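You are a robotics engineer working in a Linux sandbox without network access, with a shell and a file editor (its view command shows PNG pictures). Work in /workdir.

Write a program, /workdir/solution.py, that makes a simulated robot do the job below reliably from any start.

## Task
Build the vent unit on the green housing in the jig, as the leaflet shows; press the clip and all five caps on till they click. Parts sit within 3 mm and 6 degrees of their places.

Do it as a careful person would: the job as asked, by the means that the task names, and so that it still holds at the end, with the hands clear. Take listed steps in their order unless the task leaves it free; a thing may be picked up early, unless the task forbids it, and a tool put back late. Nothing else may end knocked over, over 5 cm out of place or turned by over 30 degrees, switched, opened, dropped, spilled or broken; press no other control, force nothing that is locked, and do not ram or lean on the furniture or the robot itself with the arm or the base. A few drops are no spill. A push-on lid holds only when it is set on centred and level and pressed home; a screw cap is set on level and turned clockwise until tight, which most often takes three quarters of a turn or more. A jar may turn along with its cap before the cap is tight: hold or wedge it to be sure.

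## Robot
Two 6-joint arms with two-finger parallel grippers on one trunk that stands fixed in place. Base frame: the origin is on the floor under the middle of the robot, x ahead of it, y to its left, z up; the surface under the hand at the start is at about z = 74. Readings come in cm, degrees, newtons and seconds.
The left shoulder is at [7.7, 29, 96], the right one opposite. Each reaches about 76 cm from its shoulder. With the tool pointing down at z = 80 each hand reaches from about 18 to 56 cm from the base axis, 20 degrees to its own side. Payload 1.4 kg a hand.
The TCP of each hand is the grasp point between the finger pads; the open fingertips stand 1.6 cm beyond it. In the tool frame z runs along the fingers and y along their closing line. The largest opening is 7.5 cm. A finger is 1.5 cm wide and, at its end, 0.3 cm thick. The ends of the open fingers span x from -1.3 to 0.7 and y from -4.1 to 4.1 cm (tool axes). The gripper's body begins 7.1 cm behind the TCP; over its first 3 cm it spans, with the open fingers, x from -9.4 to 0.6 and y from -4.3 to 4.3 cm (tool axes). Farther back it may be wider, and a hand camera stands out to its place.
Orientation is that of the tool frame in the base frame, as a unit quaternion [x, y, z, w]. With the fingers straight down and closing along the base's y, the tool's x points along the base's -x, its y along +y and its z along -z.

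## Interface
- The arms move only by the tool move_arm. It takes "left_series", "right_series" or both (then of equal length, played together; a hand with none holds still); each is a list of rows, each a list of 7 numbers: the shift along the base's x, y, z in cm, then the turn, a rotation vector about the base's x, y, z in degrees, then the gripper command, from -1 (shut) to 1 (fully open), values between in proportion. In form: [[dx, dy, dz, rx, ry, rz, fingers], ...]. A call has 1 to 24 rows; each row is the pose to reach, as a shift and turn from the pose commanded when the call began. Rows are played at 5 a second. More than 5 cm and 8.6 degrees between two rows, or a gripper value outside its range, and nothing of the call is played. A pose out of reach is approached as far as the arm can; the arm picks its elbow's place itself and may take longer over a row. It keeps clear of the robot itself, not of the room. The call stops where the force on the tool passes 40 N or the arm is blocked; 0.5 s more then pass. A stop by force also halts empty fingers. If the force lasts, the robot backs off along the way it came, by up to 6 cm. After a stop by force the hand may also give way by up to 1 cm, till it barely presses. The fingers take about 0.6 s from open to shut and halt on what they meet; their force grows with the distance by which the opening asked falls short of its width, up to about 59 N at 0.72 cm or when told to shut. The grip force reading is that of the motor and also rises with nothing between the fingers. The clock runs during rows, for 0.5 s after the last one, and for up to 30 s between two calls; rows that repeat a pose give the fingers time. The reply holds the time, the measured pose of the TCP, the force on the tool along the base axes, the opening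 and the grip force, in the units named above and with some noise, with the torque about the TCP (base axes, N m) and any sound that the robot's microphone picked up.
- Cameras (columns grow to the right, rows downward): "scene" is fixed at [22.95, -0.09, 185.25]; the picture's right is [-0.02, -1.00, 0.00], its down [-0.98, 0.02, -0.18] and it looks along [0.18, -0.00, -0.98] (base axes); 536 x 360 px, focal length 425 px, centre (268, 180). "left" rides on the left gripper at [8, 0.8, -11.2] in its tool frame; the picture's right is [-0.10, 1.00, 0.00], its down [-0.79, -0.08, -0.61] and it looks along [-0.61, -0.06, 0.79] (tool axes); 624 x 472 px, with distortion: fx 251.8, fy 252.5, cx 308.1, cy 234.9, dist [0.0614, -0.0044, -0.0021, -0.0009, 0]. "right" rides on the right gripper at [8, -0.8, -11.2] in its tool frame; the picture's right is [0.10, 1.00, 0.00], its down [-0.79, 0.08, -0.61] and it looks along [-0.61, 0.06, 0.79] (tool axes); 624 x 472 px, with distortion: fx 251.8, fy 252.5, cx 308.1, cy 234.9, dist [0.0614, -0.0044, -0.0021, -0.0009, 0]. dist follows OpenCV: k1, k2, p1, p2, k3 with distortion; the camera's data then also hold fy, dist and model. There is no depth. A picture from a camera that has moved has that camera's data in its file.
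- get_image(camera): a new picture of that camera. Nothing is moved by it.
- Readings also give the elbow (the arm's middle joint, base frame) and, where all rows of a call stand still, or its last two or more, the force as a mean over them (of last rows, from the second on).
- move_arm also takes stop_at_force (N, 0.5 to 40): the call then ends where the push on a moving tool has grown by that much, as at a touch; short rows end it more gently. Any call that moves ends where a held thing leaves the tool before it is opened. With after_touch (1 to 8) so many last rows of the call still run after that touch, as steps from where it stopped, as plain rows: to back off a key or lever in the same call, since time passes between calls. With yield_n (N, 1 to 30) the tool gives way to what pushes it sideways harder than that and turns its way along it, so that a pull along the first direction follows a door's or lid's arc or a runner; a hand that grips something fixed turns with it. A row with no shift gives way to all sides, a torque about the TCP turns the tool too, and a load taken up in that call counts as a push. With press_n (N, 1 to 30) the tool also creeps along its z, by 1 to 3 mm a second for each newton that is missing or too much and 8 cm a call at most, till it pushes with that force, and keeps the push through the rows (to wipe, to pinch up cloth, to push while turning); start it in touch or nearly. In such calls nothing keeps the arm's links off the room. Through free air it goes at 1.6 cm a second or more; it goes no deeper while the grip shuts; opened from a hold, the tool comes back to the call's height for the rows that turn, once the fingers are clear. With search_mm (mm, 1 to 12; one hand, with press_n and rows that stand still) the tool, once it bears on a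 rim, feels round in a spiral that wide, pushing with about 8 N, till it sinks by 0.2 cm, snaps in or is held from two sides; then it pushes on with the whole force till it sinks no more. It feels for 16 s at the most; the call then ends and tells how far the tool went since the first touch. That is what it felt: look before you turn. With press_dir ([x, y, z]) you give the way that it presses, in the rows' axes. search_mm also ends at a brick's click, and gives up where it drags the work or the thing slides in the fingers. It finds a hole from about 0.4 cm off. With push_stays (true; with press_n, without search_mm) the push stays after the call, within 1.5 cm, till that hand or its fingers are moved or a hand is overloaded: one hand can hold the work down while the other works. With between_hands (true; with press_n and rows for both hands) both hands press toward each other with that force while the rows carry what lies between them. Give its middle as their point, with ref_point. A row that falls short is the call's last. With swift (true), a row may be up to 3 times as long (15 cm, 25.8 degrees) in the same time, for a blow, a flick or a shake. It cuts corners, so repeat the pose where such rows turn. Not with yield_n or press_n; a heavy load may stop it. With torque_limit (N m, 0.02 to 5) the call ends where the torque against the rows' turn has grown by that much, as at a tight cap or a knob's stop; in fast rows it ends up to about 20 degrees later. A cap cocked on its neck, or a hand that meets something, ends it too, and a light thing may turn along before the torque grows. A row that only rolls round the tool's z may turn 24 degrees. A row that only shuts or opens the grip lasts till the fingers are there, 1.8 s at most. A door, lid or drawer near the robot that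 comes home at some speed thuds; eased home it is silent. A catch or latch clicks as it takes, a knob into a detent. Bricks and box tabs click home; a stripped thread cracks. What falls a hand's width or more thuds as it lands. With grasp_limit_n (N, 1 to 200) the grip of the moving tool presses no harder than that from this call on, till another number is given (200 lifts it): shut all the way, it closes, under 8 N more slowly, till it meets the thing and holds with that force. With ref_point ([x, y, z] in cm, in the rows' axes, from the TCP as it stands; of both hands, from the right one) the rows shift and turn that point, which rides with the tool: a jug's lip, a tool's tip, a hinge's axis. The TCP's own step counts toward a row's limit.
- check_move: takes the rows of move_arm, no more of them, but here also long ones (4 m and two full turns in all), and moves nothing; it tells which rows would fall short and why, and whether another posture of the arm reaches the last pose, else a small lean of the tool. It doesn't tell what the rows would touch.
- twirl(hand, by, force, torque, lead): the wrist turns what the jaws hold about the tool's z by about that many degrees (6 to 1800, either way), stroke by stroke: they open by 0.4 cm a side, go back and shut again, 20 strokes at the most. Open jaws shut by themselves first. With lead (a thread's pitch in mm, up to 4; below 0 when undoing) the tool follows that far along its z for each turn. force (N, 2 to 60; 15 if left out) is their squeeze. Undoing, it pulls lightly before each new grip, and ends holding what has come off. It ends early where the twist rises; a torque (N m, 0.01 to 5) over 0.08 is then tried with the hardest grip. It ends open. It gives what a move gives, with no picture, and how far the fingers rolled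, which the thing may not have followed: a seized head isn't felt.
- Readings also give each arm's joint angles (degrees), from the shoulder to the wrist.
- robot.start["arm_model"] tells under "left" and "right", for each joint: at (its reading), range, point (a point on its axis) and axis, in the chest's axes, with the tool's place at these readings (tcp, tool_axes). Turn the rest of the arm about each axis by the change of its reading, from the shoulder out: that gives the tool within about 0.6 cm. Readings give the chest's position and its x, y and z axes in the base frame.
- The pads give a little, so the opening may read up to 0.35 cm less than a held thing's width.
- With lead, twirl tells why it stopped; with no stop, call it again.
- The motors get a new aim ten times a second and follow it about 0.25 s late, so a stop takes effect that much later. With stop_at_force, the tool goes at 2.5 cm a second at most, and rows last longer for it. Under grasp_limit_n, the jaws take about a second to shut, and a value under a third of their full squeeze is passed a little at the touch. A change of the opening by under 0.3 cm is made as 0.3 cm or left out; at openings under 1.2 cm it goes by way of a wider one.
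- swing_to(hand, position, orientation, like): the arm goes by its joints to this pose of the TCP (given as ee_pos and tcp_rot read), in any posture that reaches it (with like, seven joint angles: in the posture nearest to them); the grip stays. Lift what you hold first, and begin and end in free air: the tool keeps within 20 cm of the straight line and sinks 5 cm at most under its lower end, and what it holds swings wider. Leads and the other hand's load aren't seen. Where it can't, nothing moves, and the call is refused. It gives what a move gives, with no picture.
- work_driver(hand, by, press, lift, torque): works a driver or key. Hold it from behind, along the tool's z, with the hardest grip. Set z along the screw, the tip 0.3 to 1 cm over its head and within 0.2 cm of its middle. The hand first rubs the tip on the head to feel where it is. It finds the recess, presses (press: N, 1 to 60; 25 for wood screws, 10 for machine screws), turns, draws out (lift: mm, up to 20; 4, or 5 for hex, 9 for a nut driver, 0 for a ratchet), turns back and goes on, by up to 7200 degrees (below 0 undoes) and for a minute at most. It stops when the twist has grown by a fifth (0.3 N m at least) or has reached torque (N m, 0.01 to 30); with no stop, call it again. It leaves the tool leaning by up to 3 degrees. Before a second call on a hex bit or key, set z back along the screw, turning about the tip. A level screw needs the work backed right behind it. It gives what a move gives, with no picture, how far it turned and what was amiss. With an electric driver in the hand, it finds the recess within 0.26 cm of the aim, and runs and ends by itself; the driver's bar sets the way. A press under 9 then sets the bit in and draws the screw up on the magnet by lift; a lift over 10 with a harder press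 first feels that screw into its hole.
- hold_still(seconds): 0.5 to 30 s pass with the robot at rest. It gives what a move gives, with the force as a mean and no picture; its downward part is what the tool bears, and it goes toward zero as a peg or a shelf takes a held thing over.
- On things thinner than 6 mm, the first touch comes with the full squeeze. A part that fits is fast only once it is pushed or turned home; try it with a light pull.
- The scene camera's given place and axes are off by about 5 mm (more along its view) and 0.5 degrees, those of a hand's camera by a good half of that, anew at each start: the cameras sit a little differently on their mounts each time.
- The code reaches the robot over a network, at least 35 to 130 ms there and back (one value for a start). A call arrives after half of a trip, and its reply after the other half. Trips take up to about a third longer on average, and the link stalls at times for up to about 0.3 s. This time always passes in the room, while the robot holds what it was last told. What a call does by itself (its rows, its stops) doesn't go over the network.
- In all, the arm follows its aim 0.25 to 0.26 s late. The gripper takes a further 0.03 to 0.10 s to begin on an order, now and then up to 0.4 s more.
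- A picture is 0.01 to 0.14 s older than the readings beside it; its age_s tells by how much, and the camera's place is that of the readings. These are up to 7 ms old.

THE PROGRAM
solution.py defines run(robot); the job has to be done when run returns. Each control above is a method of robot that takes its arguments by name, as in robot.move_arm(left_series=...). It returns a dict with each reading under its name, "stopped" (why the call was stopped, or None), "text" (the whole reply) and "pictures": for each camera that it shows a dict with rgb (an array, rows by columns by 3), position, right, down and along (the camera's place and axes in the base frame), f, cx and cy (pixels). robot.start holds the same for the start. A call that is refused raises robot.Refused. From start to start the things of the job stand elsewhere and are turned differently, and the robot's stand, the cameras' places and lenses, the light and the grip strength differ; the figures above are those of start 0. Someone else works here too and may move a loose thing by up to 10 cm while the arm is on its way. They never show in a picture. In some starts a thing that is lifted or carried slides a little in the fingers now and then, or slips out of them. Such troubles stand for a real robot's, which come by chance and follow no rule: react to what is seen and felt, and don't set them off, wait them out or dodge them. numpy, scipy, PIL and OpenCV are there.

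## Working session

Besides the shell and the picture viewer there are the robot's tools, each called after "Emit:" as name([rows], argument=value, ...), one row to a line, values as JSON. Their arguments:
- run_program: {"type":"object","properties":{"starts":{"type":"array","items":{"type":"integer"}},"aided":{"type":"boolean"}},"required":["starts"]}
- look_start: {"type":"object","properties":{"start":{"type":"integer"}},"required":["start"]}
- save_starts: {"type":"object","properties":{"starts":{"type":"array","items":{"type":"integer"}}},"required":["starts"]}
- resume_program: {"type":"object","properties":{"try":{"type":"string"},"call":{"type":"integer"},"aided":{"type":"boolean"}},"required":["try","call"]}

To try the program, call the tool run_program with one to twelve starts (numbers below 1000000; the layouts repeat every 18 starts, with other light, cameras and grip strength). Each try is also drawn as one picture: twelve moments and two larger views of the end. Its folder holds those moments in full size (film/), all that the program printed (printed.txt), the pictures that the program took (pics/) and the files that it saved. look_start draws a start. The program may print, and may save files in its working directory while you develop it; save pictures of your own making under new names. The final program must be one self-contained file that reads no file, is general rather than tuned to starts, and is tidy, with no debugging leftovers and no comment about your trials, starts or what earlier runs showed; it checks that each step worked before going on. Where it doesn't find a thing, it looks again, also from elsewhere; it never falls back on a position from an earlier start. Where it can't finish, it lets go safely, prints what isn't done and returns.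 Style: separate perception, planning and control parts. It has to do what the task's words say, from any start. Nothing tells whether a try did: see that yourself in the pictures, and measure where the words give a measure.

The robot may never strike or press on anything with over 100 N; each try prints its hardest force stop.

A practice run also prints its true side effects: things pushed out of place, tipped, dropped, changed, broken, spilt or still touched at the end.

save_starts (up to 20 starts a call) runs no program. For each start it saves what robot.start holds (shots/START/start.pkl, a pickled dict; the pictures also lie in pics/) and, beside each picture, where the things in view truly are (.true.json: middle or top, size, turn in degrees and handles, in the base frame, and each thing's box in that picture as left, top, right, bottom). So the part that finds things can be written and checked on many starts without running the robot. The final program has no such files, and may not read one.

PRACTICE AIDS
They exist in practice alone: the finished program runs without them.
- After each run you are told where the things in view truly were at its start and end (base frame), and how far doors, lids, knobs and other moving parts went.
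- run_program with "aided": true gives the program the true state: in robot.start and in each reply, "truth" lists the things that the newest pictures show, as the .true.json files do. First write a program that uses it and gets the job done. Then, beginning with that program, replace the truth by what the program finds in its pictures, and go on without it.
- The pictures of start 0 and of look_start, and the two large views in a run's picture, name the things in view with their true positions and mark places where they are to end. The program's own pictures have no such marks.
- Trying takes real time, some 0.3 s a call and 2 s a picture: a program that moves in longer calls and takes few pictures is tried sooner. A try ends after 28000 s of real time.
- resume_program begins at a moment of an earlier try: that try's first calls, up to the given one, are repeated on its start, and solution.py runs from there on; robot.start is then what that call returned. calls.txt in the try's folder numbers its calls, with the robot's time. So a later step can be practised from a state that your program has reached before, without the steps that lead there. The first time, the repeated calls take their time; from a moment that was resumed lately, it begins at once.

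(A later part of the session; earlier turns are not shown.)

```bash
cd /workdir && cat src/c_wfind.py src/d_kinematics.py
```

```text
# ======================================================================================
# Perception: finding the things
# ======================================================================================

TABLE_HEIGHT = 74.0
CELL = 0.4
GRID = np.stack(np.meshgrid(np.arange(-45, 90, CELL), np.arange(-75, 70, CELL), indexing="ij"), -1)
ROUGH = information_of(0.6, 0.6, 0.15, 0.3, 0.3, 4)
SLIP = information_of(0.08, 0.06, 0.3, 1.0, 3.0, 2.0)
WIDE_SLIP = information_of(0.4, 0.1, 0.5, 3.0, 10.0, 4.0)


def ring(inner, outer):
    return lambda x, y: (np.maximum(abs(x), abs(y)) >= inner) & (np.maximum(abs(x), abs(y)) < outer)


# How the larger things look from above: for each of their colours, its height and where it lies.
JIG_MARKS = ((GREEN, 1.5, ring(0, 6.3)), (METAL, 0.8, ring(8.2, 9.2)), (TABLE, 0, ring(10.2, 11.4)))
COVER_MARKS = ((GREEN, 0.3, ring(0, 6.7)), (TABLE, 0, ring(7.4, 8.6)))
RACK_MARKS = ((BLUE, RACK_TOP + FILTER.height, lambda x, y: (abs(x) < 4.2) & (abs(abs(abs(y) - 4.5) - 2.25) < 0.3)),
              (SLATE, RACK_TOP, lambda x, y: (abs(x) < 3.5) & (abs(y) < 8.8)),
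              (TABLE, 0, lambda x, y: (abs(x) < 6) & (abs(y) < 11) & ((abs(x) > 4.8) | (abs(y) > 9.6))))


class View:
    """A picture, its camera's pose, and the hand that is in front of it (in the camera's axes)."""

    def __init__(self, picture, camera, hand):
        self.picture, self.camera, self.hand = picture, camera, hand

    @cached_property
    def free(self):
        return ~self.picture.hidden_by(self.hand)

    def around(self, things):
        return self.hand + seen_from(self.camera, things + [(TABLE_TOP, np.eye(4))])

    def fit(self, shape, place, prior, others, reach):
        """Fits one thing, starting from place."""
        seen = inverse(self.camera) @ place
        fit = fit_edges(self.picture, seen, [(shape, seen)], self.around(others), prior, reach)
        return fit._replace(pose=self.camera @ fit.pose)

    def pixels_of(self, points):
        """Where points lie in the picture, and whether they are in plain view there."""
        seen = apply(inverse(self.camera), points)
        pixels = self.picture.lens.project(seen)
        shown = self.picture.lens.shows(pixels, 2) & (seen[..., 2] > 0.4 * np.linalg.norm(seen, axis=-1))
        column, row = np.moveaxis(np.where(shown[..., None], pixels.round(), 0).astype(int), -1, 0)
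        return (row, column), shown & self.free[row, column]

    def from_above(self, stuff, height):
        """For each cell of the grid at this height: 1 where it shows the stuff, -1 where not, 0 if unseen."""
        pixels, shown = self.pixels_of(np.dstack([GRID, np.full(GRID.shape[:2], height)]))
        return ((2 * self.picture.map_of(stuff)[pixels] - 1) * shown).astype(np.float32)

    def point_at(self, pixel, height):
        ray = self.camera[:3, :3] @ self.picture.lens.rays(pixel)
        return self.camera[:3, 3] + ray * (height - self.camera[2, 3]) / min(ray[2], -0.05)

    def has_table_round(self, point, kind):
        angles = np.radians(np.arange(0, 360, 15))
        pixels, shown = self.pixels_of((kind.radius + 0.7) * np.c_[np.cos(angles), np.sin(angles), 0 * angles]
                                       + point * [1, 1, 0])
        return (self.picture.map_of(TABLE)[pixels] * shown).sum() > 0.35 * shown.sum()

    def worth(self, place):
        """How well this view can tell where a thing is: the more, the nearer and the more from above."""
        sight = self.camera[:3, 3] - place[:3, 3]
        return min(30 * sight[2] / (sight @ sight), 1.0)

    def share_of(self, stuff, shape, place):
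        """The share of a thing's visible area that has this stuff's colour; None if it is out of sight."""
        seen = inverse(self.camera) @ place
        corners = self.picture.lens.project(apply(seen, list(itertools.product(*zip(shape.low, shape.high)))))
        pixels = np.stack(np.meshgrid(*np.linspace(corners.min(0), corners.max(0), 24).T), -1).reshape(-1, 2)
        pixels = pixels[self.picture.lens.shows(pixels)]
        _, met, _, index = cast([(shape, seen)] + self.hand, np.zeros(3), self.picture.lens.rays(pixels))
        pixels = pixels[(index == 0) & (met == stuff)]
        if len(pixels) < 12 or seen[2, 3] < 2:
            return None
        return float(self.picture.likeness(self.picture.colours(pixels), stuff).mean())


def match_marks(view, marks, period, table=0.0):
    """The flat pose at which marks agree best with a view, and how well (up to 1)."""
    maps = [view.from_above(stuff, table + height) for stuff, height, _ in marks]
    cells = CELL * np.stack(np.mgrid[-40:41, -40:41], -1)
    best = (None, -1.0)
    for yaw in np.arange(-period / 2, period / 2, 5.0):
        x, y = np.moveaxis(cells @ turn([0, 0, yaw])[:2, :2], -1, 0)
        scores = sum(cv2.filter2D(seen, -1, inside(x, y) / inside(x, y).sum(), borderType=cv2.BORDER_CONSTANT)
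                     for seen, (_, _, inside) in zip(maps, marks)) / len(marks)
        if scores.max() > best[1]:
            best = (flat_pose(np.r_[GRID.reshape(-1, 2)[scores.argmax()], table], yaw), float(scores.max()))
    return best


def level(place, height):
    return flat_pose([place[0, 3], place[1, 3], height], yaw_of(place))


def find_by_marks(view, marks, period, things_at, others, shifts=(0,)):
    """Finds a larger thing; things_at gives its shapes for a pose.  Returns its pose and a score, or None.

    shifts are steps along its y by which it could be mistaken.
    """
    if view.picture.map_of(marks[0][0]).sum() < 150:
        return None
    place, score = match_marks(view, marks, period)
    if score < 0.3:
        return None
    starts = [inverse(view.camera) @ place @ pose([0, shift, 0]) for shift in shifts]
    fits = [fit_edges(view.picture, seen, things_at(seen), view.around(others), ROUGH, 8) for seen in starts]
    fit = max(fits, key=lambda fit: fit.support * (len(fit.edges.points) > 80))
    if fit.support < 0.5 or len(fit.edges.points) <= 80:
        return None
    return level(view.camera @ fit.pose, 0), fit.support * score * view.worth(place)


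def filter_places(rack):
    return [rack @ pose([0, y, RACK_TOP]) for y in RACK_SLOTS]


def find_rack(view, bench):
    def things_at(rack):
        return [(RACK, rack)] + [(FILTER.shape, place) for place in filter_places(rack)]

    return find_by_marks(view, RACK_MARKS, 180, things_at, bench.unit_things(), (0, -4.5, 4.5))


def find_cover(view, bench):
    found = find_by_marks(view, COVER_MARKS, 90, lambda place: [(COVER.shape, place)], bench.unit_things())
    return [Part(COVER, *found)] if found and np.abs(found[0][:2, 3]).max() > PLATE else []


def find_round(view, kind, bench):
    """Round parts of a kind that stand on the table: blobs of its colour and size whose outline fits."""
    mask = ((view.picture.map_of(kind.stuff) - view.picture.map_of(TABLE) > 0.4) & view.free).astype(np.uint8)
    mask = cv2.morphologyEx(mask, cv2.MORPH_OPEN, np.ones((2, 2), np.uint8))
    _, _, sizes, middles = cv2.connectedComponentsWithStats(mask)
    fixed, found = bench.unit_things() + ([] if bench.rack is None else [(RACK, bench.rack)]), []
    for area, middle in zip(sizes[1:, cv2.CC_STAT_AREA], middles[1:]):
        point = view.point_at(middle, min(kind.height / 2, 0.8))
        seen = apply(inverse(view.camera), point)
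        usual = np.pi * (kind.radius * view.picture.lens.focal[0]) ** 2 * np.linalg.norm(seen) / seen[2] ** 3
        if not 0.25 < area / usual < 3.5 or usual < 30 or not bench.is_open_table(point):
            continue
        fit = view.fit(kind.shape, pose([point[0], point[1], 0]), ROUGH, fixed, 8 if kind is FAN else 5)
        share = view.share_of(kind.stuff, kind.shape, fit.pose) or 0
        if fit.support > 0.6 and share > 0.4 and len(fit.edges.points) > 15 and view.has_table_round(point, kind):
            found.append(Part(kind, pose([*fit.pose[:2, 3], 0]), fit.support * share * view.worth(fit.pose)))
    return found


def find_parts(view, kind, bench):
    if kind is COVER:
        return find_cover(view, bench)
    if kind is not FILTER:
        return find_round(view, kind, bench)
    places = [] if bench.rack is None else filter_places(bench.rack)
    return [Part(FILTER, place, 1.0) for place in places if (view.share_of(BLUE, FILTER.shape, place) or 0) > 0.3]


def gap_between(a, b):
    return np.linalg.norm(a[:2, 3] - b[:2, 3])


def merge_sightings(sightings, known):
    """The likeliest parts among sightings from several views, as many as are lacking beside the known ones."""
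    groups = []
    for seen in sorted(sightings, key=lambda part: -part.score):
        same = [group for group in groups if group.kind is seen.kind and gap_between(group.pose, seen.pose) < 1.2]
        if same:
            same[0].score += seen.score
        else:
            groups.append(Part(seen.kind, seen.pose, seen.score))
    chosen = list(known)
    for group in sorted(groups, key=lambda part: -part.score):
        taken = any(gap_between(group.pose, part.pose) < (4 if part.kind is FAN else 1.2) for part in chosen)
        if not taken and sum(part.kind is group.kind for part in chosen) < group.kind.count:
            chosen.append(group)
    return chosen[len(known):]


def find_walls(views):
    """Points on the front of what stands up white from the table, such as the leaflet."""
    white, table = (sum(view.from_above(stuff, 0) > 0.3 for view in views) for stuff in (WHITE, TABLE))
    blocked = ((white > 1) & (table == 0) & (np.abs(GRID).max(-1) > PLATE + 5)).astype(np.uint8)
    blocked = cv2.morphologyEx(blocked, cv2.MORPH_OPEN, np.ones((7, 7), np.uint8))
    depth = CELL * cv2.distanceTransform(cv2.dilate(blocked, np.ones((3, 3), np.uint8)), cv2.DIST_L2, 3)[::3, ::3]
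    near = (depth > 0) & (depth < 6)
    return np.c_[GRID[::3, ::3][near], 4 * depth[near]]


def find_off_table(views):
    """Points, at the table's height, that aren't known to be on it."""
    table = (sum(view.from_above(TABLE, 0) > 0.3 for view in views) > 0).astype(np.uint8)
    return GRID[::2, ::2][cv2.morphologyEx(table, cv2.MORPH_CLOSE, np.ones((15, 15), np.uint8))[::2, ::2] == 0]


def guess_jig(scene, hand_views):
    """The jig's pose in the base frame, roughly, from views whose cameras are given in that frame."""
    place, score = match_marks(scene, JIG_MARKS, 90, TABLE_HEIGHT)
    others = [match_marks(view, JIG_MARKS, 90, TABLE_HEIGHT) for view in hand_views]
    return max([(place, 2 * score if score > 0.42 else 0)] + others, key=lambda found: found[1])[0]


def find_camera(view, bench, doubt):
    """Where a view's camera truly is, from the edges of the jig; doubt is how many degrees it may be off."""
    jig, *others = seen_from(view.camera, bench.unit_things())
    start = rough_turn(view.picture, [jig] + others, view.hand, doubt) if doubt > 2 else np.zeros(6)
    spread = min(doubt, 4)
    prior = information_of(*[0.15 + spread / 3] * 3, *[spread] * 3)
    others += view.around(bench.table_things())
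    fit = fit_edges(view.picture, np.eye(4), [jig], others, prior, 5 + 2 * spread, start)
    return fit._replace(pose=view.camera @ inverse(fit.pose))


def find_load(view, mount, load, bench):
    """How a part sits in the fingers: the fit of its hinge, in the tool's axes."""
    back = inverse(mount)
    others = view.hand[:1] + View(view.picture, view.camera, []).around(bench.things())
    things = [(load.kind.shape, back @ load.taken)]
    tries = [(SLIP, load.slip, 8), (SLIP, np.zeros(6), 16), (SLIP, np.array([0, 0, -0.5, 0, 0, 0]), 16)]
    tries += [(WIDE_SLIP, np.array([along, 0, along, 0, pitch, 0]), 16)
              for along, pitch in ((0, 0), (0, 12), (0, -12), (0.4, 0), (-0.4, 0), (-0.8, 0))]
    fit = None
    for prior, start, reach in tries:
        other = fit_edges(view.picture, back @ load.hinge, things, others, prior, reach, start)
        if fit is None or other.score > fit.score + 0.1:
            fit = other
        if fit.score > 0.8:
            break
    return fit._replace(pose=mount @ fit.pose)


def find_mount(picture, mount, opening):
    """The camera's true pose on the tool, from how it sees the fingers."""
    tool, prior = inverse(mount), information_of(0.25, 0.25, 0.3, 0.2, 0.2, 0.2)
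    starts = [np.r_[shift, 0, 0, 0] for shift in [np.zeros(3), *(0.35 * np.eye(3)), *(-0.35 * np.eye(3))]]
    fits = [fit_edges(picture, tool, [(hand_shape(opening), tool)], [], prior, 8, start) for start in starts]
    best = max(fits, key=lambda fit: fit.support)
    return inverse(best.pose), best.support


# ======================================================================================
# Planning: the arms' kinematics and their calibration
# ======================================================================================

TRUNK_CORNER = np.array([16.7, 49.0, 86.2])
HAND_CORNERS = np.vstack([block.corners for block in hand_shape(WIDEST).blocks + [CAMERA_BODY]])


class Chain:
    """An arm's joints as the robot describes them.  Works on rows of joint angles."""

    def __init__(self, start, side):
        model = start["arm_model"][side]
        ranges = np.array(model["range"], float)
        self.used = np.flatnonzero(ranges[:, 1] > ranges[:, 0])
        self.limits, self.home = ranges[self.used].T, np.array(model["at"])[self.used]
        chest = pose(start["chest position"], np.array(start["chest axes"]).T)
        self.points = apply(chest, np.array(model["point"])[self.used])
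        self.axes = unit(np.array(model["axis"])[self.used] @ chest[:3, :3].T)
        self.end = chest @ pose(model["tcp"], Rotation.from_matrix(np.array(model["tool_axes"]).T).as_matrix())
        self.cross = np.cross(np.eye(3), self.axes[:, None])
        upper, fore = np.diff(self.points[1:4], axis=0)
        self.straight = self.home[2] - np.degrees(np.arctan2(np.cross(upper, fore) @ self.axes[2], upper @ fore))

    def links(self, joints):
        """The tool's poses, and the points and axes of the joints."""
        angles = np.radians(np.reshape(joints, (-1, 6)) - self.home)[..., None, None]
        turns = np.eye(3) + np.sin(angles) * self.cross + (1 - np.cos(angles)) * (self.cross @ self.cross)
        steps = np.tile(np.eye(4), turns.shape[:2] + (1, 1))
        steps[..., :3, :3], steps[..., :3, 3] = turns, self.points - (turns @ self.points[..., None])[..., 0]
        for k in range(1, 6):
            steps[:, k] = steps[:, k - 1] @ steps[:, k]
        points = (steps[..., :3, :3] @ self.points[..., None])[..., 0] + steps[..., :3, 3]
        return steps[:, 5] @ self.end, points, (steps[..., :3, :3] @ self.axes[..., None])[..., 0]

    def forward(self, joints):
        return self.links(joints)[0].reshape(np.shape(joints)[:-1] + (4, 4))

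    def refine(self, joints, tool):
        """Coarse readings of the joints, made to agree with the reading of the tool's pose."""
        now, points, axes = (rows[0] for rows in self.links(joints))
        J = np.hstack([np.radians(np.cross(axes, now[:3, 3] - points)), axes])
        error = np.r_[(tool - now)[:3, 3], turn_of(tool @ inverse(now))]
        return joints + J @ np.linalg.solve(J.T @ J + np.diag([0.03] * 3 + [1.5] * 3), error)

    def solve(self, tools, seed=None, margin=0.0, offsets=0.0):
        """Joint angles that, with offsets added, come nearest to these poses, and by how far they miss them."""
        goals = np.reshape(tools, (-1, 4, 4))
        joints = np.tile(self.home if seed is None else seed, (len(goals), 1))
        if seed is None:
            wrist, aim = self.points[4] - self.points[0], apply(goals @ inverse(self.end), self.points[4]) - self.points[0]
            joints[:, 0] += self.axes[0, 2] * wrap(heading_of(aim) - heading_of(wrist))
        low, high = self.limits + [[margin], [-margin]]
        low[2] = max(low[2], self.straight + 2 * margin)
        misses, busy = np.zeros(len(goals)), np.arange(len(goals))
        for _ in range(30):
            now, points, axes = self.links(joints[busy] + offsets)
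            twist = Rotation.from_matrix(goals[busy, :3, :3] @ now[:, :3, :3].transpose(0, 2, 1)).as_rotvec()
            error = np.hstack([goals[busy, :3, 3] - now[:, :3, 3], 20 * twist])
            misses[busy] = np.linalg.norm(error, axis=1)
            J = np.concatenate([np.cross(axes, now[:, None, :3, 3] - points), 20 * axes], 2)
            damping = (0.01 + 0.3 * np.minimum(misses[busy], 10))[:, None, None] * np.eye(6)
            step = np.degrees(np.linalg.solve(J @ J.transpose(0, 2, 1) + damping, J @ error[..., None]))[..., 0]
            step *= 20 / np.maximum(np.abs(step).max(1, keepdims=True), 20)
            moved = np.clip(joints[busy] + step, low, high)
            going = np.abs(moved - joints[busy]).max(1) > 2e-3
            joints[busy], busy = moved, busy[going]
            if not len(busy):
                break
        return joints.reshape(np.shape(tools)[:-2] + (6,)), misses.reshape(np.shape(tools)[:-2])

    def slack(self, joints):
        """About how many degrees these joint angles keep from their limits, a straight elbow and the trunk."""
        room = np.minimum(joints - self.limits[0], self.limits[1] - joints).min(-1)
        tools = self.forward(joints)[..., :3, :]
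        gap = (np.abs(tools[..., :3] @ HAND_CORNERS.T + tools[..., 3:]) - TRUNK_CORNER[:, None]).max(-2).min(-1)
        return np.min([room, (joints[..., 2] - self.straight) / 2, 3 * gap], 0)


class Calibration:
    """Where a hand's camera truly is, in the jig's axes, at given joint readings; learnt from views of the jig."""

    # Spreads of the joints' offsets, of their sag, of the base's pose and of the camera's mount.
    SPREAD = np.r_[0.7, 1, 1, 3.5, 3, 3.5, 0.01, 0.7, 0.7, 0.7, 0.5, 0.2,
                   3, 3, 1, 0.2, 0.2, 2.5, 0.35, 0.35, 0.35, 0.35, 0.35, 0.35]
    SCATTER = np.square([0.06, 0.06, 0.06, 0.12, 0.12, 0.12])
    LEVERS = np.array([50, 50, 30, 15, 15, 5])

    def __init__(self, chain, base, mount):
        self.chain, self.base, self.mount = chain, base, mount
        self.errors = np.zeros(len(self.SPREAD))
        self.joints, self.cameras, self.weights = [], [], []

    def _bends(self, joints):
        tools, points, axes = self.chain.links(joints)
        weight = apply(tools, [-3.5, 0, -11])[:, None]
        return (np.cross(weight - points, -UP) * axes).sum(-1) / self.LEVERS

    def _cameras(self, joints, bends, errors):
        tools = self.chain.forward(joints + errors[:6] + errors[6:12] * bends)
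        return nudged(self.base, errors[12:18]) @ tools @ nudged(self.mount, errors[18:])

    def camera(self, joints):
        return self._cameras(joints, self._bends(joints)[0], self.errors)

    def solve(self, cameras, seed=None, margin=0.0):
        """The joint readings at which the camera has these poses, and by how far they miss them."""
        base, mount = nudged(self.base, self.errors[12:18]), nudged(self.mount, self.errors[18:])
        joints, misses = self.chain.solve(inverse(base) @ cameras @ inverse(mount), seed, margin, self.errors[:6])
        return joints - self.errors[6:12] * self._bends(joints).reshape(joints.shape), misses

    def learn(self, joints, camera, information):
        self.joints.append(joints)
        self.cameras.append(inverse(camera))
        covariance = np.linalg.inv(information) + np.diag(self.SCATTER)
        self.weights.append(np.linalg.cholesky(np.linalg.inv(covariance)).T)
        joints, backs, weights = np.array(self.joints), np.array(self.cameras), np.array(self.weights)
        bends = self._bends(joints)

        def misses(x):
            D = backs @ self._cameras(joints, bends, x)
            steps = np.hstack([D[:, :3, 3], Rotation.from_matrix(D[:, :3, :3]).as_rotvec(degrees=True)])
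            return (weights @ steps[..., None]).ravel()

        for scale in (30, 4) if len(joints) < 8 else (4,):
            self.errors = robust_fit(misses, scale ** 2, self.errors, information_of(*self.SPREAD), scale, 2)[0]
```

```bash
cd /workdir && cat src/e_plan.py src/f_control.py
```

```text
# ======================================================================================
# Planning: grasps, views and ways
# ======================================================================================

LEANS = (-14, 0, 7, 14, 21, 27, 32, 37, 42, 46, 50, 54)
TRAVEL = 8.0
MARGIN = 2.5

# The move of a part to a place; seat is None where that place is on the table.
Transfer = namedtuple("Transfer", "cost part arm grasp place seat")
cost_of = attrgetter("cost")


def hand_axes(yaw, lean):
    """The tool's axes when it points down, leant by so much toward a heading."""
    return turn([0, 0, yaw]) @ turn([0, -lean, 0]) @ np.diag([-1.0, 1.0, -1.0])


def grasp_of(kind, yaw, lean, along=0.0):
    """The tool's pose in the axes of the part that it holds."""
    axes = hand_axes(0, lean)
    pad = axes @ [0.6 * np.sin(np.radians(lean)) - 0.05, 0, TIP]
    lowest = min(axes[2] @ [x, 0, TIP] for x in FINGER_SECTIONS[0][1:3])
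    return flat_pose([0, 0, 0], yaw) @ pose([along - pad[0], 0, kind.tips - lowest], axes)


@lru_cache(maxsize=None)
def grasps_of(kind):
    """A row of grasps, all round the part, for each way of holding it; and what speaks against each row."""
    yaws, alongs = ((0, 180), (0, -1.5, -3)) if kind is FILTER else (range(0, 360, 10), (0,))
    ways = list(itertools.product(LEANS, alongs))
    grasps = np.array([[grasp_of(kind, yaw, lean, along) for yaw in yaws] for lean, along in ways])
    return grasps, np.array([(lean / 18) ** 2 + (along / 3) ** 2 for lean, along in ways])


@lru_cache(maxsize=None)
def hand_bounds(opening):
    """The planes that bound each piece of a hand, with room round its body and its camera, and all its corners."""
    blocks = hand_shape(opening).blocks + [CAMERA_BODY]
    planes = np.array([np.resize(b.planes, (8, 4)) - [0, 0, 0, 0.5 * (b.stuff == ANY)] for b in blocks], np.float32)
    return planes, np.vstack([b.corners for b in blocks])


class Obstacles:
    """Points on the things that a hand must not meet."""

    def __init__(self, bench, without=None):
        points = np.vstack([apply(T, shape.rows[:, :3]) for shape, T in bench.things(without)])
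        points = points[np.unique((points / 0.35).round(), axis=0, return_index=True)[1]]
        points = points[points[:, 2] > 0.1]
        self.points = np.vstack([points, bench.walls]).astype(np.float32)
        self.room = np.r_[np.zeros(len(points)), np.full(len(bench.walls), 2.0)]

    def clearance(self, tool, opening):
        """How far a hand stays from all things, and its camera from the table."""
        planes, _ = hand_bounds(opening)
        points = apply(inverse(tool), self.points).astype(np.float32)
        near = np.all((points > [-14, -11, -24]) & (points < [14, 11, 5]), axis=1)
        gaps = (planes[..., :3] @ points[near].T + planes[..., 3:]).max(1) - self.room[near]
        return min(gaps.min(initial=3.0), apply(tool, CAMERA_BODY.corners)[:, 2].min() - 0.2)


def effort(arm, tools, obstacles, opening):
    """How awkward each of these poses is for an arm; infinite where it can't have them."""
    flat = tools.reshape(-1, 4, 4)
    costs = np.full(len(flat), np.inf)
    outward = heading_of(flat[:, :3, 3] - arm.foot())
    twist = wrap(heading_of(-flat[:, :3, 0]) - outward)
    tried = np.flatnonzero(np.abs(twist) < 112)
    joints, misses = arm.solve(np.array([flat[tried], flat[tried] + pose(5 * UP) - np.eye(4)]), margin=MARGIN)
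    slack, bends = arm.chain.slack(joints).min(0), joints[..., 2].min(0) - arm.chain.straight
    for k, miss, room, bend in zip(tried, misses.max(0), slack, bends):
        gap = obstacles.clearance(flat[k], opening) if miss < 0.05 and room > 1.5 else 0
        if gap > 0.1:
            costs[k] = 4 / room + (32 / bend) ** 2 + 0.5 / min(gap, 1.5) + (twist[k] / 70) ** 2
    return costs.reshape(tools.shape[:-2])


def open_for(kind):
    """How wide the fingers are when they come to a part, and when they leave it."""
    return kind.width + 2.0, kind.width + 0.9


def pick_efforts(arm, kind, place, obstacles):
    return effort(arm, place @ grasps_of(kind)[0], obstacles, open_for(kind)[0])


def put_efforts(arm, kind, place, obstacles):
    return effort(arm, place @ grasps_of(kind)[0], obstacles, open_for(kind)[1])


def best_transfer(part, arm, picks, puts, target, seat=None):
    """The best grasp for taking a part and setting it on a target, turned in any way that looks the same."""
    grasps, drawbacks = grasps_of(part.kind)
    count = grasps.shape[1]
    steps = range(0, count, max(count * part.kind.period // 360, 1))
    costs = np.array([picks + np.roll(puts, -step, 1) for step in steps]) + drawbacks[:, None]
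    step, way, yaw = np.unravel_index(costs.argmin(), costs.shape)
    place = target @ flat_pose([0, 0, 0], steps[step] * 360 / count)
    return Transfer(costs.min(), part, arm, grasps[way, yaw], place, seat)


def approaches_to(seat):
    """Poses at which a part can be let go for a seat, and what speaks against each.

    A damper slides the last bit down its pin.  A filter may go in tilted, and then drops into its slot.
    """
    if seat.kind is DAMPER:
        return [(seat.pose, 0.0), (shifted(seat.pose, 0.5 * UP), 1.0), (shifted(seat.pose, UP), 1.5)]
    if seat.kind is not FILTER:
        return [(seat.pose, 0.0)]
    options = [(seat.pose, 0.0)]
    for tilt in (-5, 5, -10, 10, -14, 14, -18, 18):
        depth = min(0.17 / np.tan(np.radians(abs(tilt))), 1.6)
        mouth = seat.pose @ pose((seat.entry - FLOOR - depth / 2) * UP, turn([tilt, 0, 0]))
        options.append((mouth @ pose(-depth / 2 * UP), 1 + (tilt / 7) ** 2))
    return options


def free_spots(bench, part):
    """Places on the table, near the jig, where a part can be set down to be taken anew."""
    obstacles = Obstacles(bench, part).points
    spots = np.array([(x, y, 0) for x in range(-18, 7, 3) for y in range(-24, 25, 3)], float)
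    room = np.linalg.norm(spots[:, None, :2] - obstacles[:, :2], axis=2).min(1) - part.kind.radius
    return [pose(spot) for spot in spots[room > 2.8] if bench.is_table(spot, part.kind.radius + 1.5)]


def plan_transfer(arms, bench, seat):
    """The next move for a seat: a part goes to it, or else to a spot from where that is easier; None if none can."""
    kind, parts = seat.kind, bench.loose_of(seat.kind)
    around = {part: Obstacles(bench, part) for part in parts}
    picks = {part: {arm: pick_efforts(arm, kind, part.pose, around[part]) for arm in arms} for part in parts}
    puts = [(arm, put_efforts(arm, kind, target, around[parts[0]]) + drawback, target)
            for arm in arms for target, drawback in approaches_to(seat)]

    def to_seat(part, picks):
        return min((best_transfer(part, arm, picks[arm], *put, seat) for arm, *put in puts), key=cost_of)

    best = min((to_seat(part, picks[part]) for part in parts), key=cost_of)
    limit = best.cost - 1.5
    if best.cost > 7 and kind is not FILTER:
        part = min(parts, key=lambda part: min(costs.min() for costs in picks[part].values()))
        spots = sorted(free_spots(bench, part), key=lambda spot: sum(gap_between(spot, pose(a.foot())) ** 2 for a in arms))
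        for spot in spots[:18:3]:
            there = {arm: pick_efforts(arm, kind, spot, around[part]) for arm in arms}
            first = min((best_transfer(part, arm, picks[part][arm], there[arm], spot) for arm in arms), key=cost_of)
            cost = 0.3 * first.cost + to_seat(part, there).cost
            if cost < limit:
                best, limit = first, cost
    return best if np.isfinite(best.cost) else None


def plan_view(arm, obstacles, point, distance, lean, twist=0.0):
    """Joint angles at which a hand's camera has a point in plain view under its fingers; None if there are none."""
    outward = heading_of(point - arm.foot())
    sight = unit([-0.3, 0, 1])
    options = itertools.product((0, 8, -8, 16, -16, 24, 32), (0, 4, 8), (twist, twist / 2, 0))
    for more_lean, farther, yaw in sorted(options, key=lambda o: abs(o[0]) + o[1] + abs(o[2] - twist)):
        axes = hand_axes(outward + yaw, lean + more_lean)
        tool = pose(point - axes @ ((distance + farther) * sight + arm.mount[:3, 3]), axes)
        joints, miss = arm.solve(tool, margin=2 * MARGIN)
        reached = miss < 0.05 and arm.chain.slack(joints) > MARGIN
        if reached and lowest_point(tool, arm.opening) > TRAVEL and obstacles.clearance(tool, WIDEST) > 1.5:
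            return joints
    return None


def lowest_point(tool, opening, load=None):
    """The height of the lowest point of a hand and of the part that it holds, whose pose is in the tool's axes."""
    points = hand_bounds(round(opening, 1))[1]
    if load is not None:
        points = np.vstack([points, apply(load.pose, load.kind.shape.rows[::3, :3])])
    return apply(tool, points)[:, 2].min()


def straight_way(arm, start, tool):
    """Joint angles along a straight line from where these joint angles hold the tool to another pose."""
    begin = arm.tool_at(start)
    step = step_between(begin, tool)
    count = int(np.linalg.norm(step[:3]) + np.linalg.norm(step[3:]) / 3) + 1
    return arm.solve(np.array([nudged(begin, step * k / count) for k in range(1, count + 1)]), start, 0.6)[0]


def plan_way(arm, obstacles, goal, load=None):
    """Joint angles that lead up, across over everything, and down to the goal's joint angles."""
    ways = []
    for higher, back in ((0, 0), (2, 0), (2, 6), (6, 12), (12, 12)):
        ends = []
        for joints in (arm.joints, goal):
            tool = arm.tool_at(joints)
            rise = max(TRAVEL + higher - lowest_point(tool, arm.opening, load), 0)
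            ends.append(np.vstack([joints, straight_way(arm, joints, shifted(tool, rise * UP))]))
        across = np.linspace(ends[0][-1], ends[1][-1], 13)[1:-1]
        tools = np.array([arm.tool_at(joints) for joints in across])
        for tool, share in zip(tools, np.sin(np.linspace(0, np.pi, 13)[1:-1])):
            tool[:3, 3] += back * share * unit((arm.foot() - tool[:3, 3]) * [1, 1, 0])
            tool[2, 3] += max(TRAVEL + higher - lowest_point(tool, arm.opening, load), 0)
        across = np.array([arm.solve(tool, seed, MARGIN)[0] for tool, seed in zip(tools, across)])
        gap = min(obstacles.clearance(arm.tool_at(joints), round(arm.opening, 1)) for joints in across)
        ways.append((gap, np.vstack([ends[0], across, ends[1][::-1]])))
        if gap > 0.5:
            break
    return max(ways, key=lambda way: way[0])[1]


def timed(chain, way, pace):
    """Rows of joint angles along a way, evenly spaced, that set off and arrive gently."""
    tools = chain.forward(way)
    turns = Rotation.from_matrix(tools[1:, :3, :3] @ tools[:-1, :3, :3].transpose(0, 2, 1)).magnitude()
    lengths = np.max([np.abs(np.diff(way, axis=0)[:, :3]).max(1) / 4.5, np.abs(np.diff(way, axis=0)).max(1) / 7,
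                      np.linalg.norm(np.diff(tools[:, :3, 3], axis=0), axis=1) / 3.8, np.degrees(turns) / 7], 0)
    marks = np.r_[0, np.cumsum(lengths + 1e-6)] / pace
    for count in itertools.count(1):
        speeds = np.minimum(1, np.minimum(np.arange(count) + 1, count - np.arange(count)) / 3)
        if speeds.sum() >= marks[-1]:
            break
    at = np.cumsum(speeds) / speeds.sum() * marks[-1]
    return np.stack([np.interp(at, marks, angles) for angles in way.T], 1)


# ======================================================================================
# Control
# ======================================================================================


class Trouble(Exception):
    """A step has not worked."""


def heard_click(reply):
    return any(line.startswith("heard") and ("snap" in line or "click" in line) for line in reply["text"].splitlines())


class Arm:
    """One arm with its gripper and camera.  Its poses are in the jig's axes and are those of the true fingers."""

    LAG = np.array([0.15, 0.35, 0.2, 0.22, 0.2, 0.25])
    DRAG = 0.5
    MOST_ROWS = 24

    def __init__(self, robot, side):
        self.robot, self.side = robot, side
        self.chain = Chain(robot.start, side)
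        self._read(robot.start)
        self.aim, self.grip, self.load = self.joints, 1.0, None
        self.first_picture = Picture(robot.start["pictures"][side])
        given = inverse(self.chain.forward(self.joints)) @ self.first_picture.given
        self.mount = find_mount(self.first_picture, given, self.opening)[0]
        self.calibration, self.correction = None, np.eye(4)
        self.drag, self.clicked = self.DRAG, False
        self.relax()

    def _read(self, reply):
        tool = pose(reply[self.side + "_ee_pos"], Rotation.from_quat(reply[self.side + "_tcp_rot"]).as_matrix())
        self.joints = self.chain.refine(np.array(reply[self.side + "_joint angles"])[self.chain.used], tool)
        self.opening = max(reply[self.side + "_gripper_width"], 0.0)

    def foot(self):
        return apply(self.calibration.base, self.chain.points[0])

    def camera_at(self, joints):
        return self.correction @ self.calibration.camera(joints)

    def tool_at(self, joints):
        return self.camera_at(joints) @ inverse(self.mount)

    def tool(self):
        return self.tool_at(self.joints)

    def solve(self, tools, seed=None, margin=0.0):
        return self.calibration.solve(inverse(self.correction) @ tools @ self.mount, seed, margin)

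    def hand(self):
        """The hand and its load, in the camera's axes."""
        things = [(hand_shape(self.opening), np.eye(4))] + ([] if self.load is None else [self.load.thing()])
        return seen_from(self.mount, things)

    def look(self):
        picture = Picture(self.robot.get_image(camera=self.side)["pictures"][self.side])
        return View(picture, self.camera_at(self.joints), self.hand())

    def learn(self, camera, information):
        """Takes in where the camera has been seen to be."""
        self.calibration.learn(self.joints, camera, information)
        self.correction = camera @ inverse(self.calibration.camera(self.joints))

    def relax(self):
        """Aims at where the arm is.  That ends any push, and makes the aim known again."""
        self.aim = self.joints
        tool, like = self.chain.forward(self.aim), np.zeros(7)
        like[self.chain.used] = self.aim
        try:
            self._read(self.robot.swing_to(hand=self.side, position=tool[:3, 3].tolist(), like=like.tolist(),
                                           orientation=Rotation.from_matrix(tool[:3, :3]).as_quat().tolist()))
        except self.robot.Refused:
            pass

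    def play(self, rows, **options):
        """Plays rows of joint angles in one call."""
        begin = self.chain.forward(self.aim)
        series = [[float(v) for v in (*(tool - begin)[:3, 3], *turn_of(tool @ inverse(begin)), self.grip)]
                  for tool in self.chain.forward(np.array(rows))]
        reply = self.robot.move_arm(**{self.side + "_series": series}, **options)
        self._read(reply)
        self.aim = rows[-1]
        self.clicked |= heard_click(reply)
        if reply["stopped"] or "out of reach" in reply["text"] or "press_n" in options:
            self.relax()
        return reply

    def follow(self, way, pace=1.0):
        """Moves along a way of joint angles, aiming a little beyond its end to make up for friction."""
        rows = timed(self.chain, np.vstack([self.aim, way]), pace)
        heading = np.clip((rows[-1] - np.vstack([self.joints, rows])[-min(4, len(rows) + 1)]) / 0.3, -1, 1)
        rows = np.vstack([rows[:-1], [rows[-1] + self.LAG * heading] * 2, rows[-1:]])
        for some in np.array_split(rows, -(-len(rows) // self.MOST_ROWS)):
            stopped = self.play(some)["stopped"]
            if stopped:
                raise Trouble("the %s arm was stopped: %s" % (self.side, stopped))
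        if np.abs(self.joints - self.aim).max() > 1.2:
            self._read(self.robot.hold_still(seconds=1))

    def travel(self, obstacles, goal):
        """Goes up, across and down to these joint angles."""
        way = plan_way(self, obstacles, goal, self.load)
        self.correction, self.drag = np.eye(4), self.DRAG
        self.follow(way)

    def move_to(self, tool, pace=0.35):
        self.follow(straight_way(self, self.aim, tool), pace)

    def lower(self, tool, point, step, tolerance=np.inf, steering=0.5, patience=0.9):
        """Feels its way down to a pose in steps, keeping a point of the tool over its place.

        Tells whether it got there.  It gives up, resting on what is in the way, when the aim has run ahead of the
        tool by patience more than it needs to in free air.
        """
        aim, goal = self.tool_at(self.aim), apply(tool, point)
        miss, waits = apply(self.tool(), point) - goal, 0
        while True:
            down = np.clip(miss[2], 0.15, step) if miss[2] > 0.08 else min(miss[2] + 0.2, 0)
            waits += down <= 0
            if waits > 3 or (down == 0 and np.linalg.norm(miss[:2]) < tolerance):
                return True
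            twist = wrap(heading_of(self.tool()[:3, 1]) - heading_of(tool[:3, 1]))
            place = apply(aim, point) - np.r_[steering * miss[:2], down]
            aim = flat_pose(place, -steering * twist) @ pose([0, 0, 0], aim[:3, :3]) @ pose(-point)
            rows = np.linspace(self.aim, self.solve(aim, self.aim, 0.3)[0], 2 + int(abs(down) / 0.4))[1:]
            stopped = self.play(rows)["stopped"]
            before, miss = miss, apply(self.tool(), point) - goal
            lead = (apply(self.tool(), point) - place)[2]
            if (before - miss)[2] > 0.7 * down > 0:
                self.drag = np.clip(lead, 0.3, 1.2)
            if stopped or lead > self.drag + patience:
                return False

    def stir(self, tool, point, radius, twist=0.0):
        """Bears down lightly and moves a point of the tool in a spiral round its place, to find a hole."""
        middle = np.r_[apply(tool, point)[:2], apply(self.tool(), point)[2] - 0.6]
        shares = np.r_[0, np.linspace(0.4, 1, 19), 0.8, 0.5, 0.25, 0]
        angles = np.radians(60) * np.arange(len(shares))
        tools = [flat_pose(middle + share * radius * np.array([np.cos(angle), np.sin(angle), 0]),
                           share * twist * np.sin(0.7 * angle)) @ pose([0, 0, 0], tool[:3, :3]) @ pose(-point)
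                 for share, angle in zip(shares, angles)]
        self.play(self.solve(np.array(tools), self.aim, 0.3)[0])

    def press(self, force):
        """Presses straight down for a moment."""
        self.play([self.aim] * 12, press_n=force, press_dir=[0, 0, -1])

    def ask_opening(self, opening):
        """The fingers go to this opening with the next move."""
        self.grip = float(np.clip(2 * opening / WIDEST - 1, -1, 1))

    def set_opening(self, opening, **options):
        self.ask_opening(opening)
        self.play([self.aim] * 3, **options)
```

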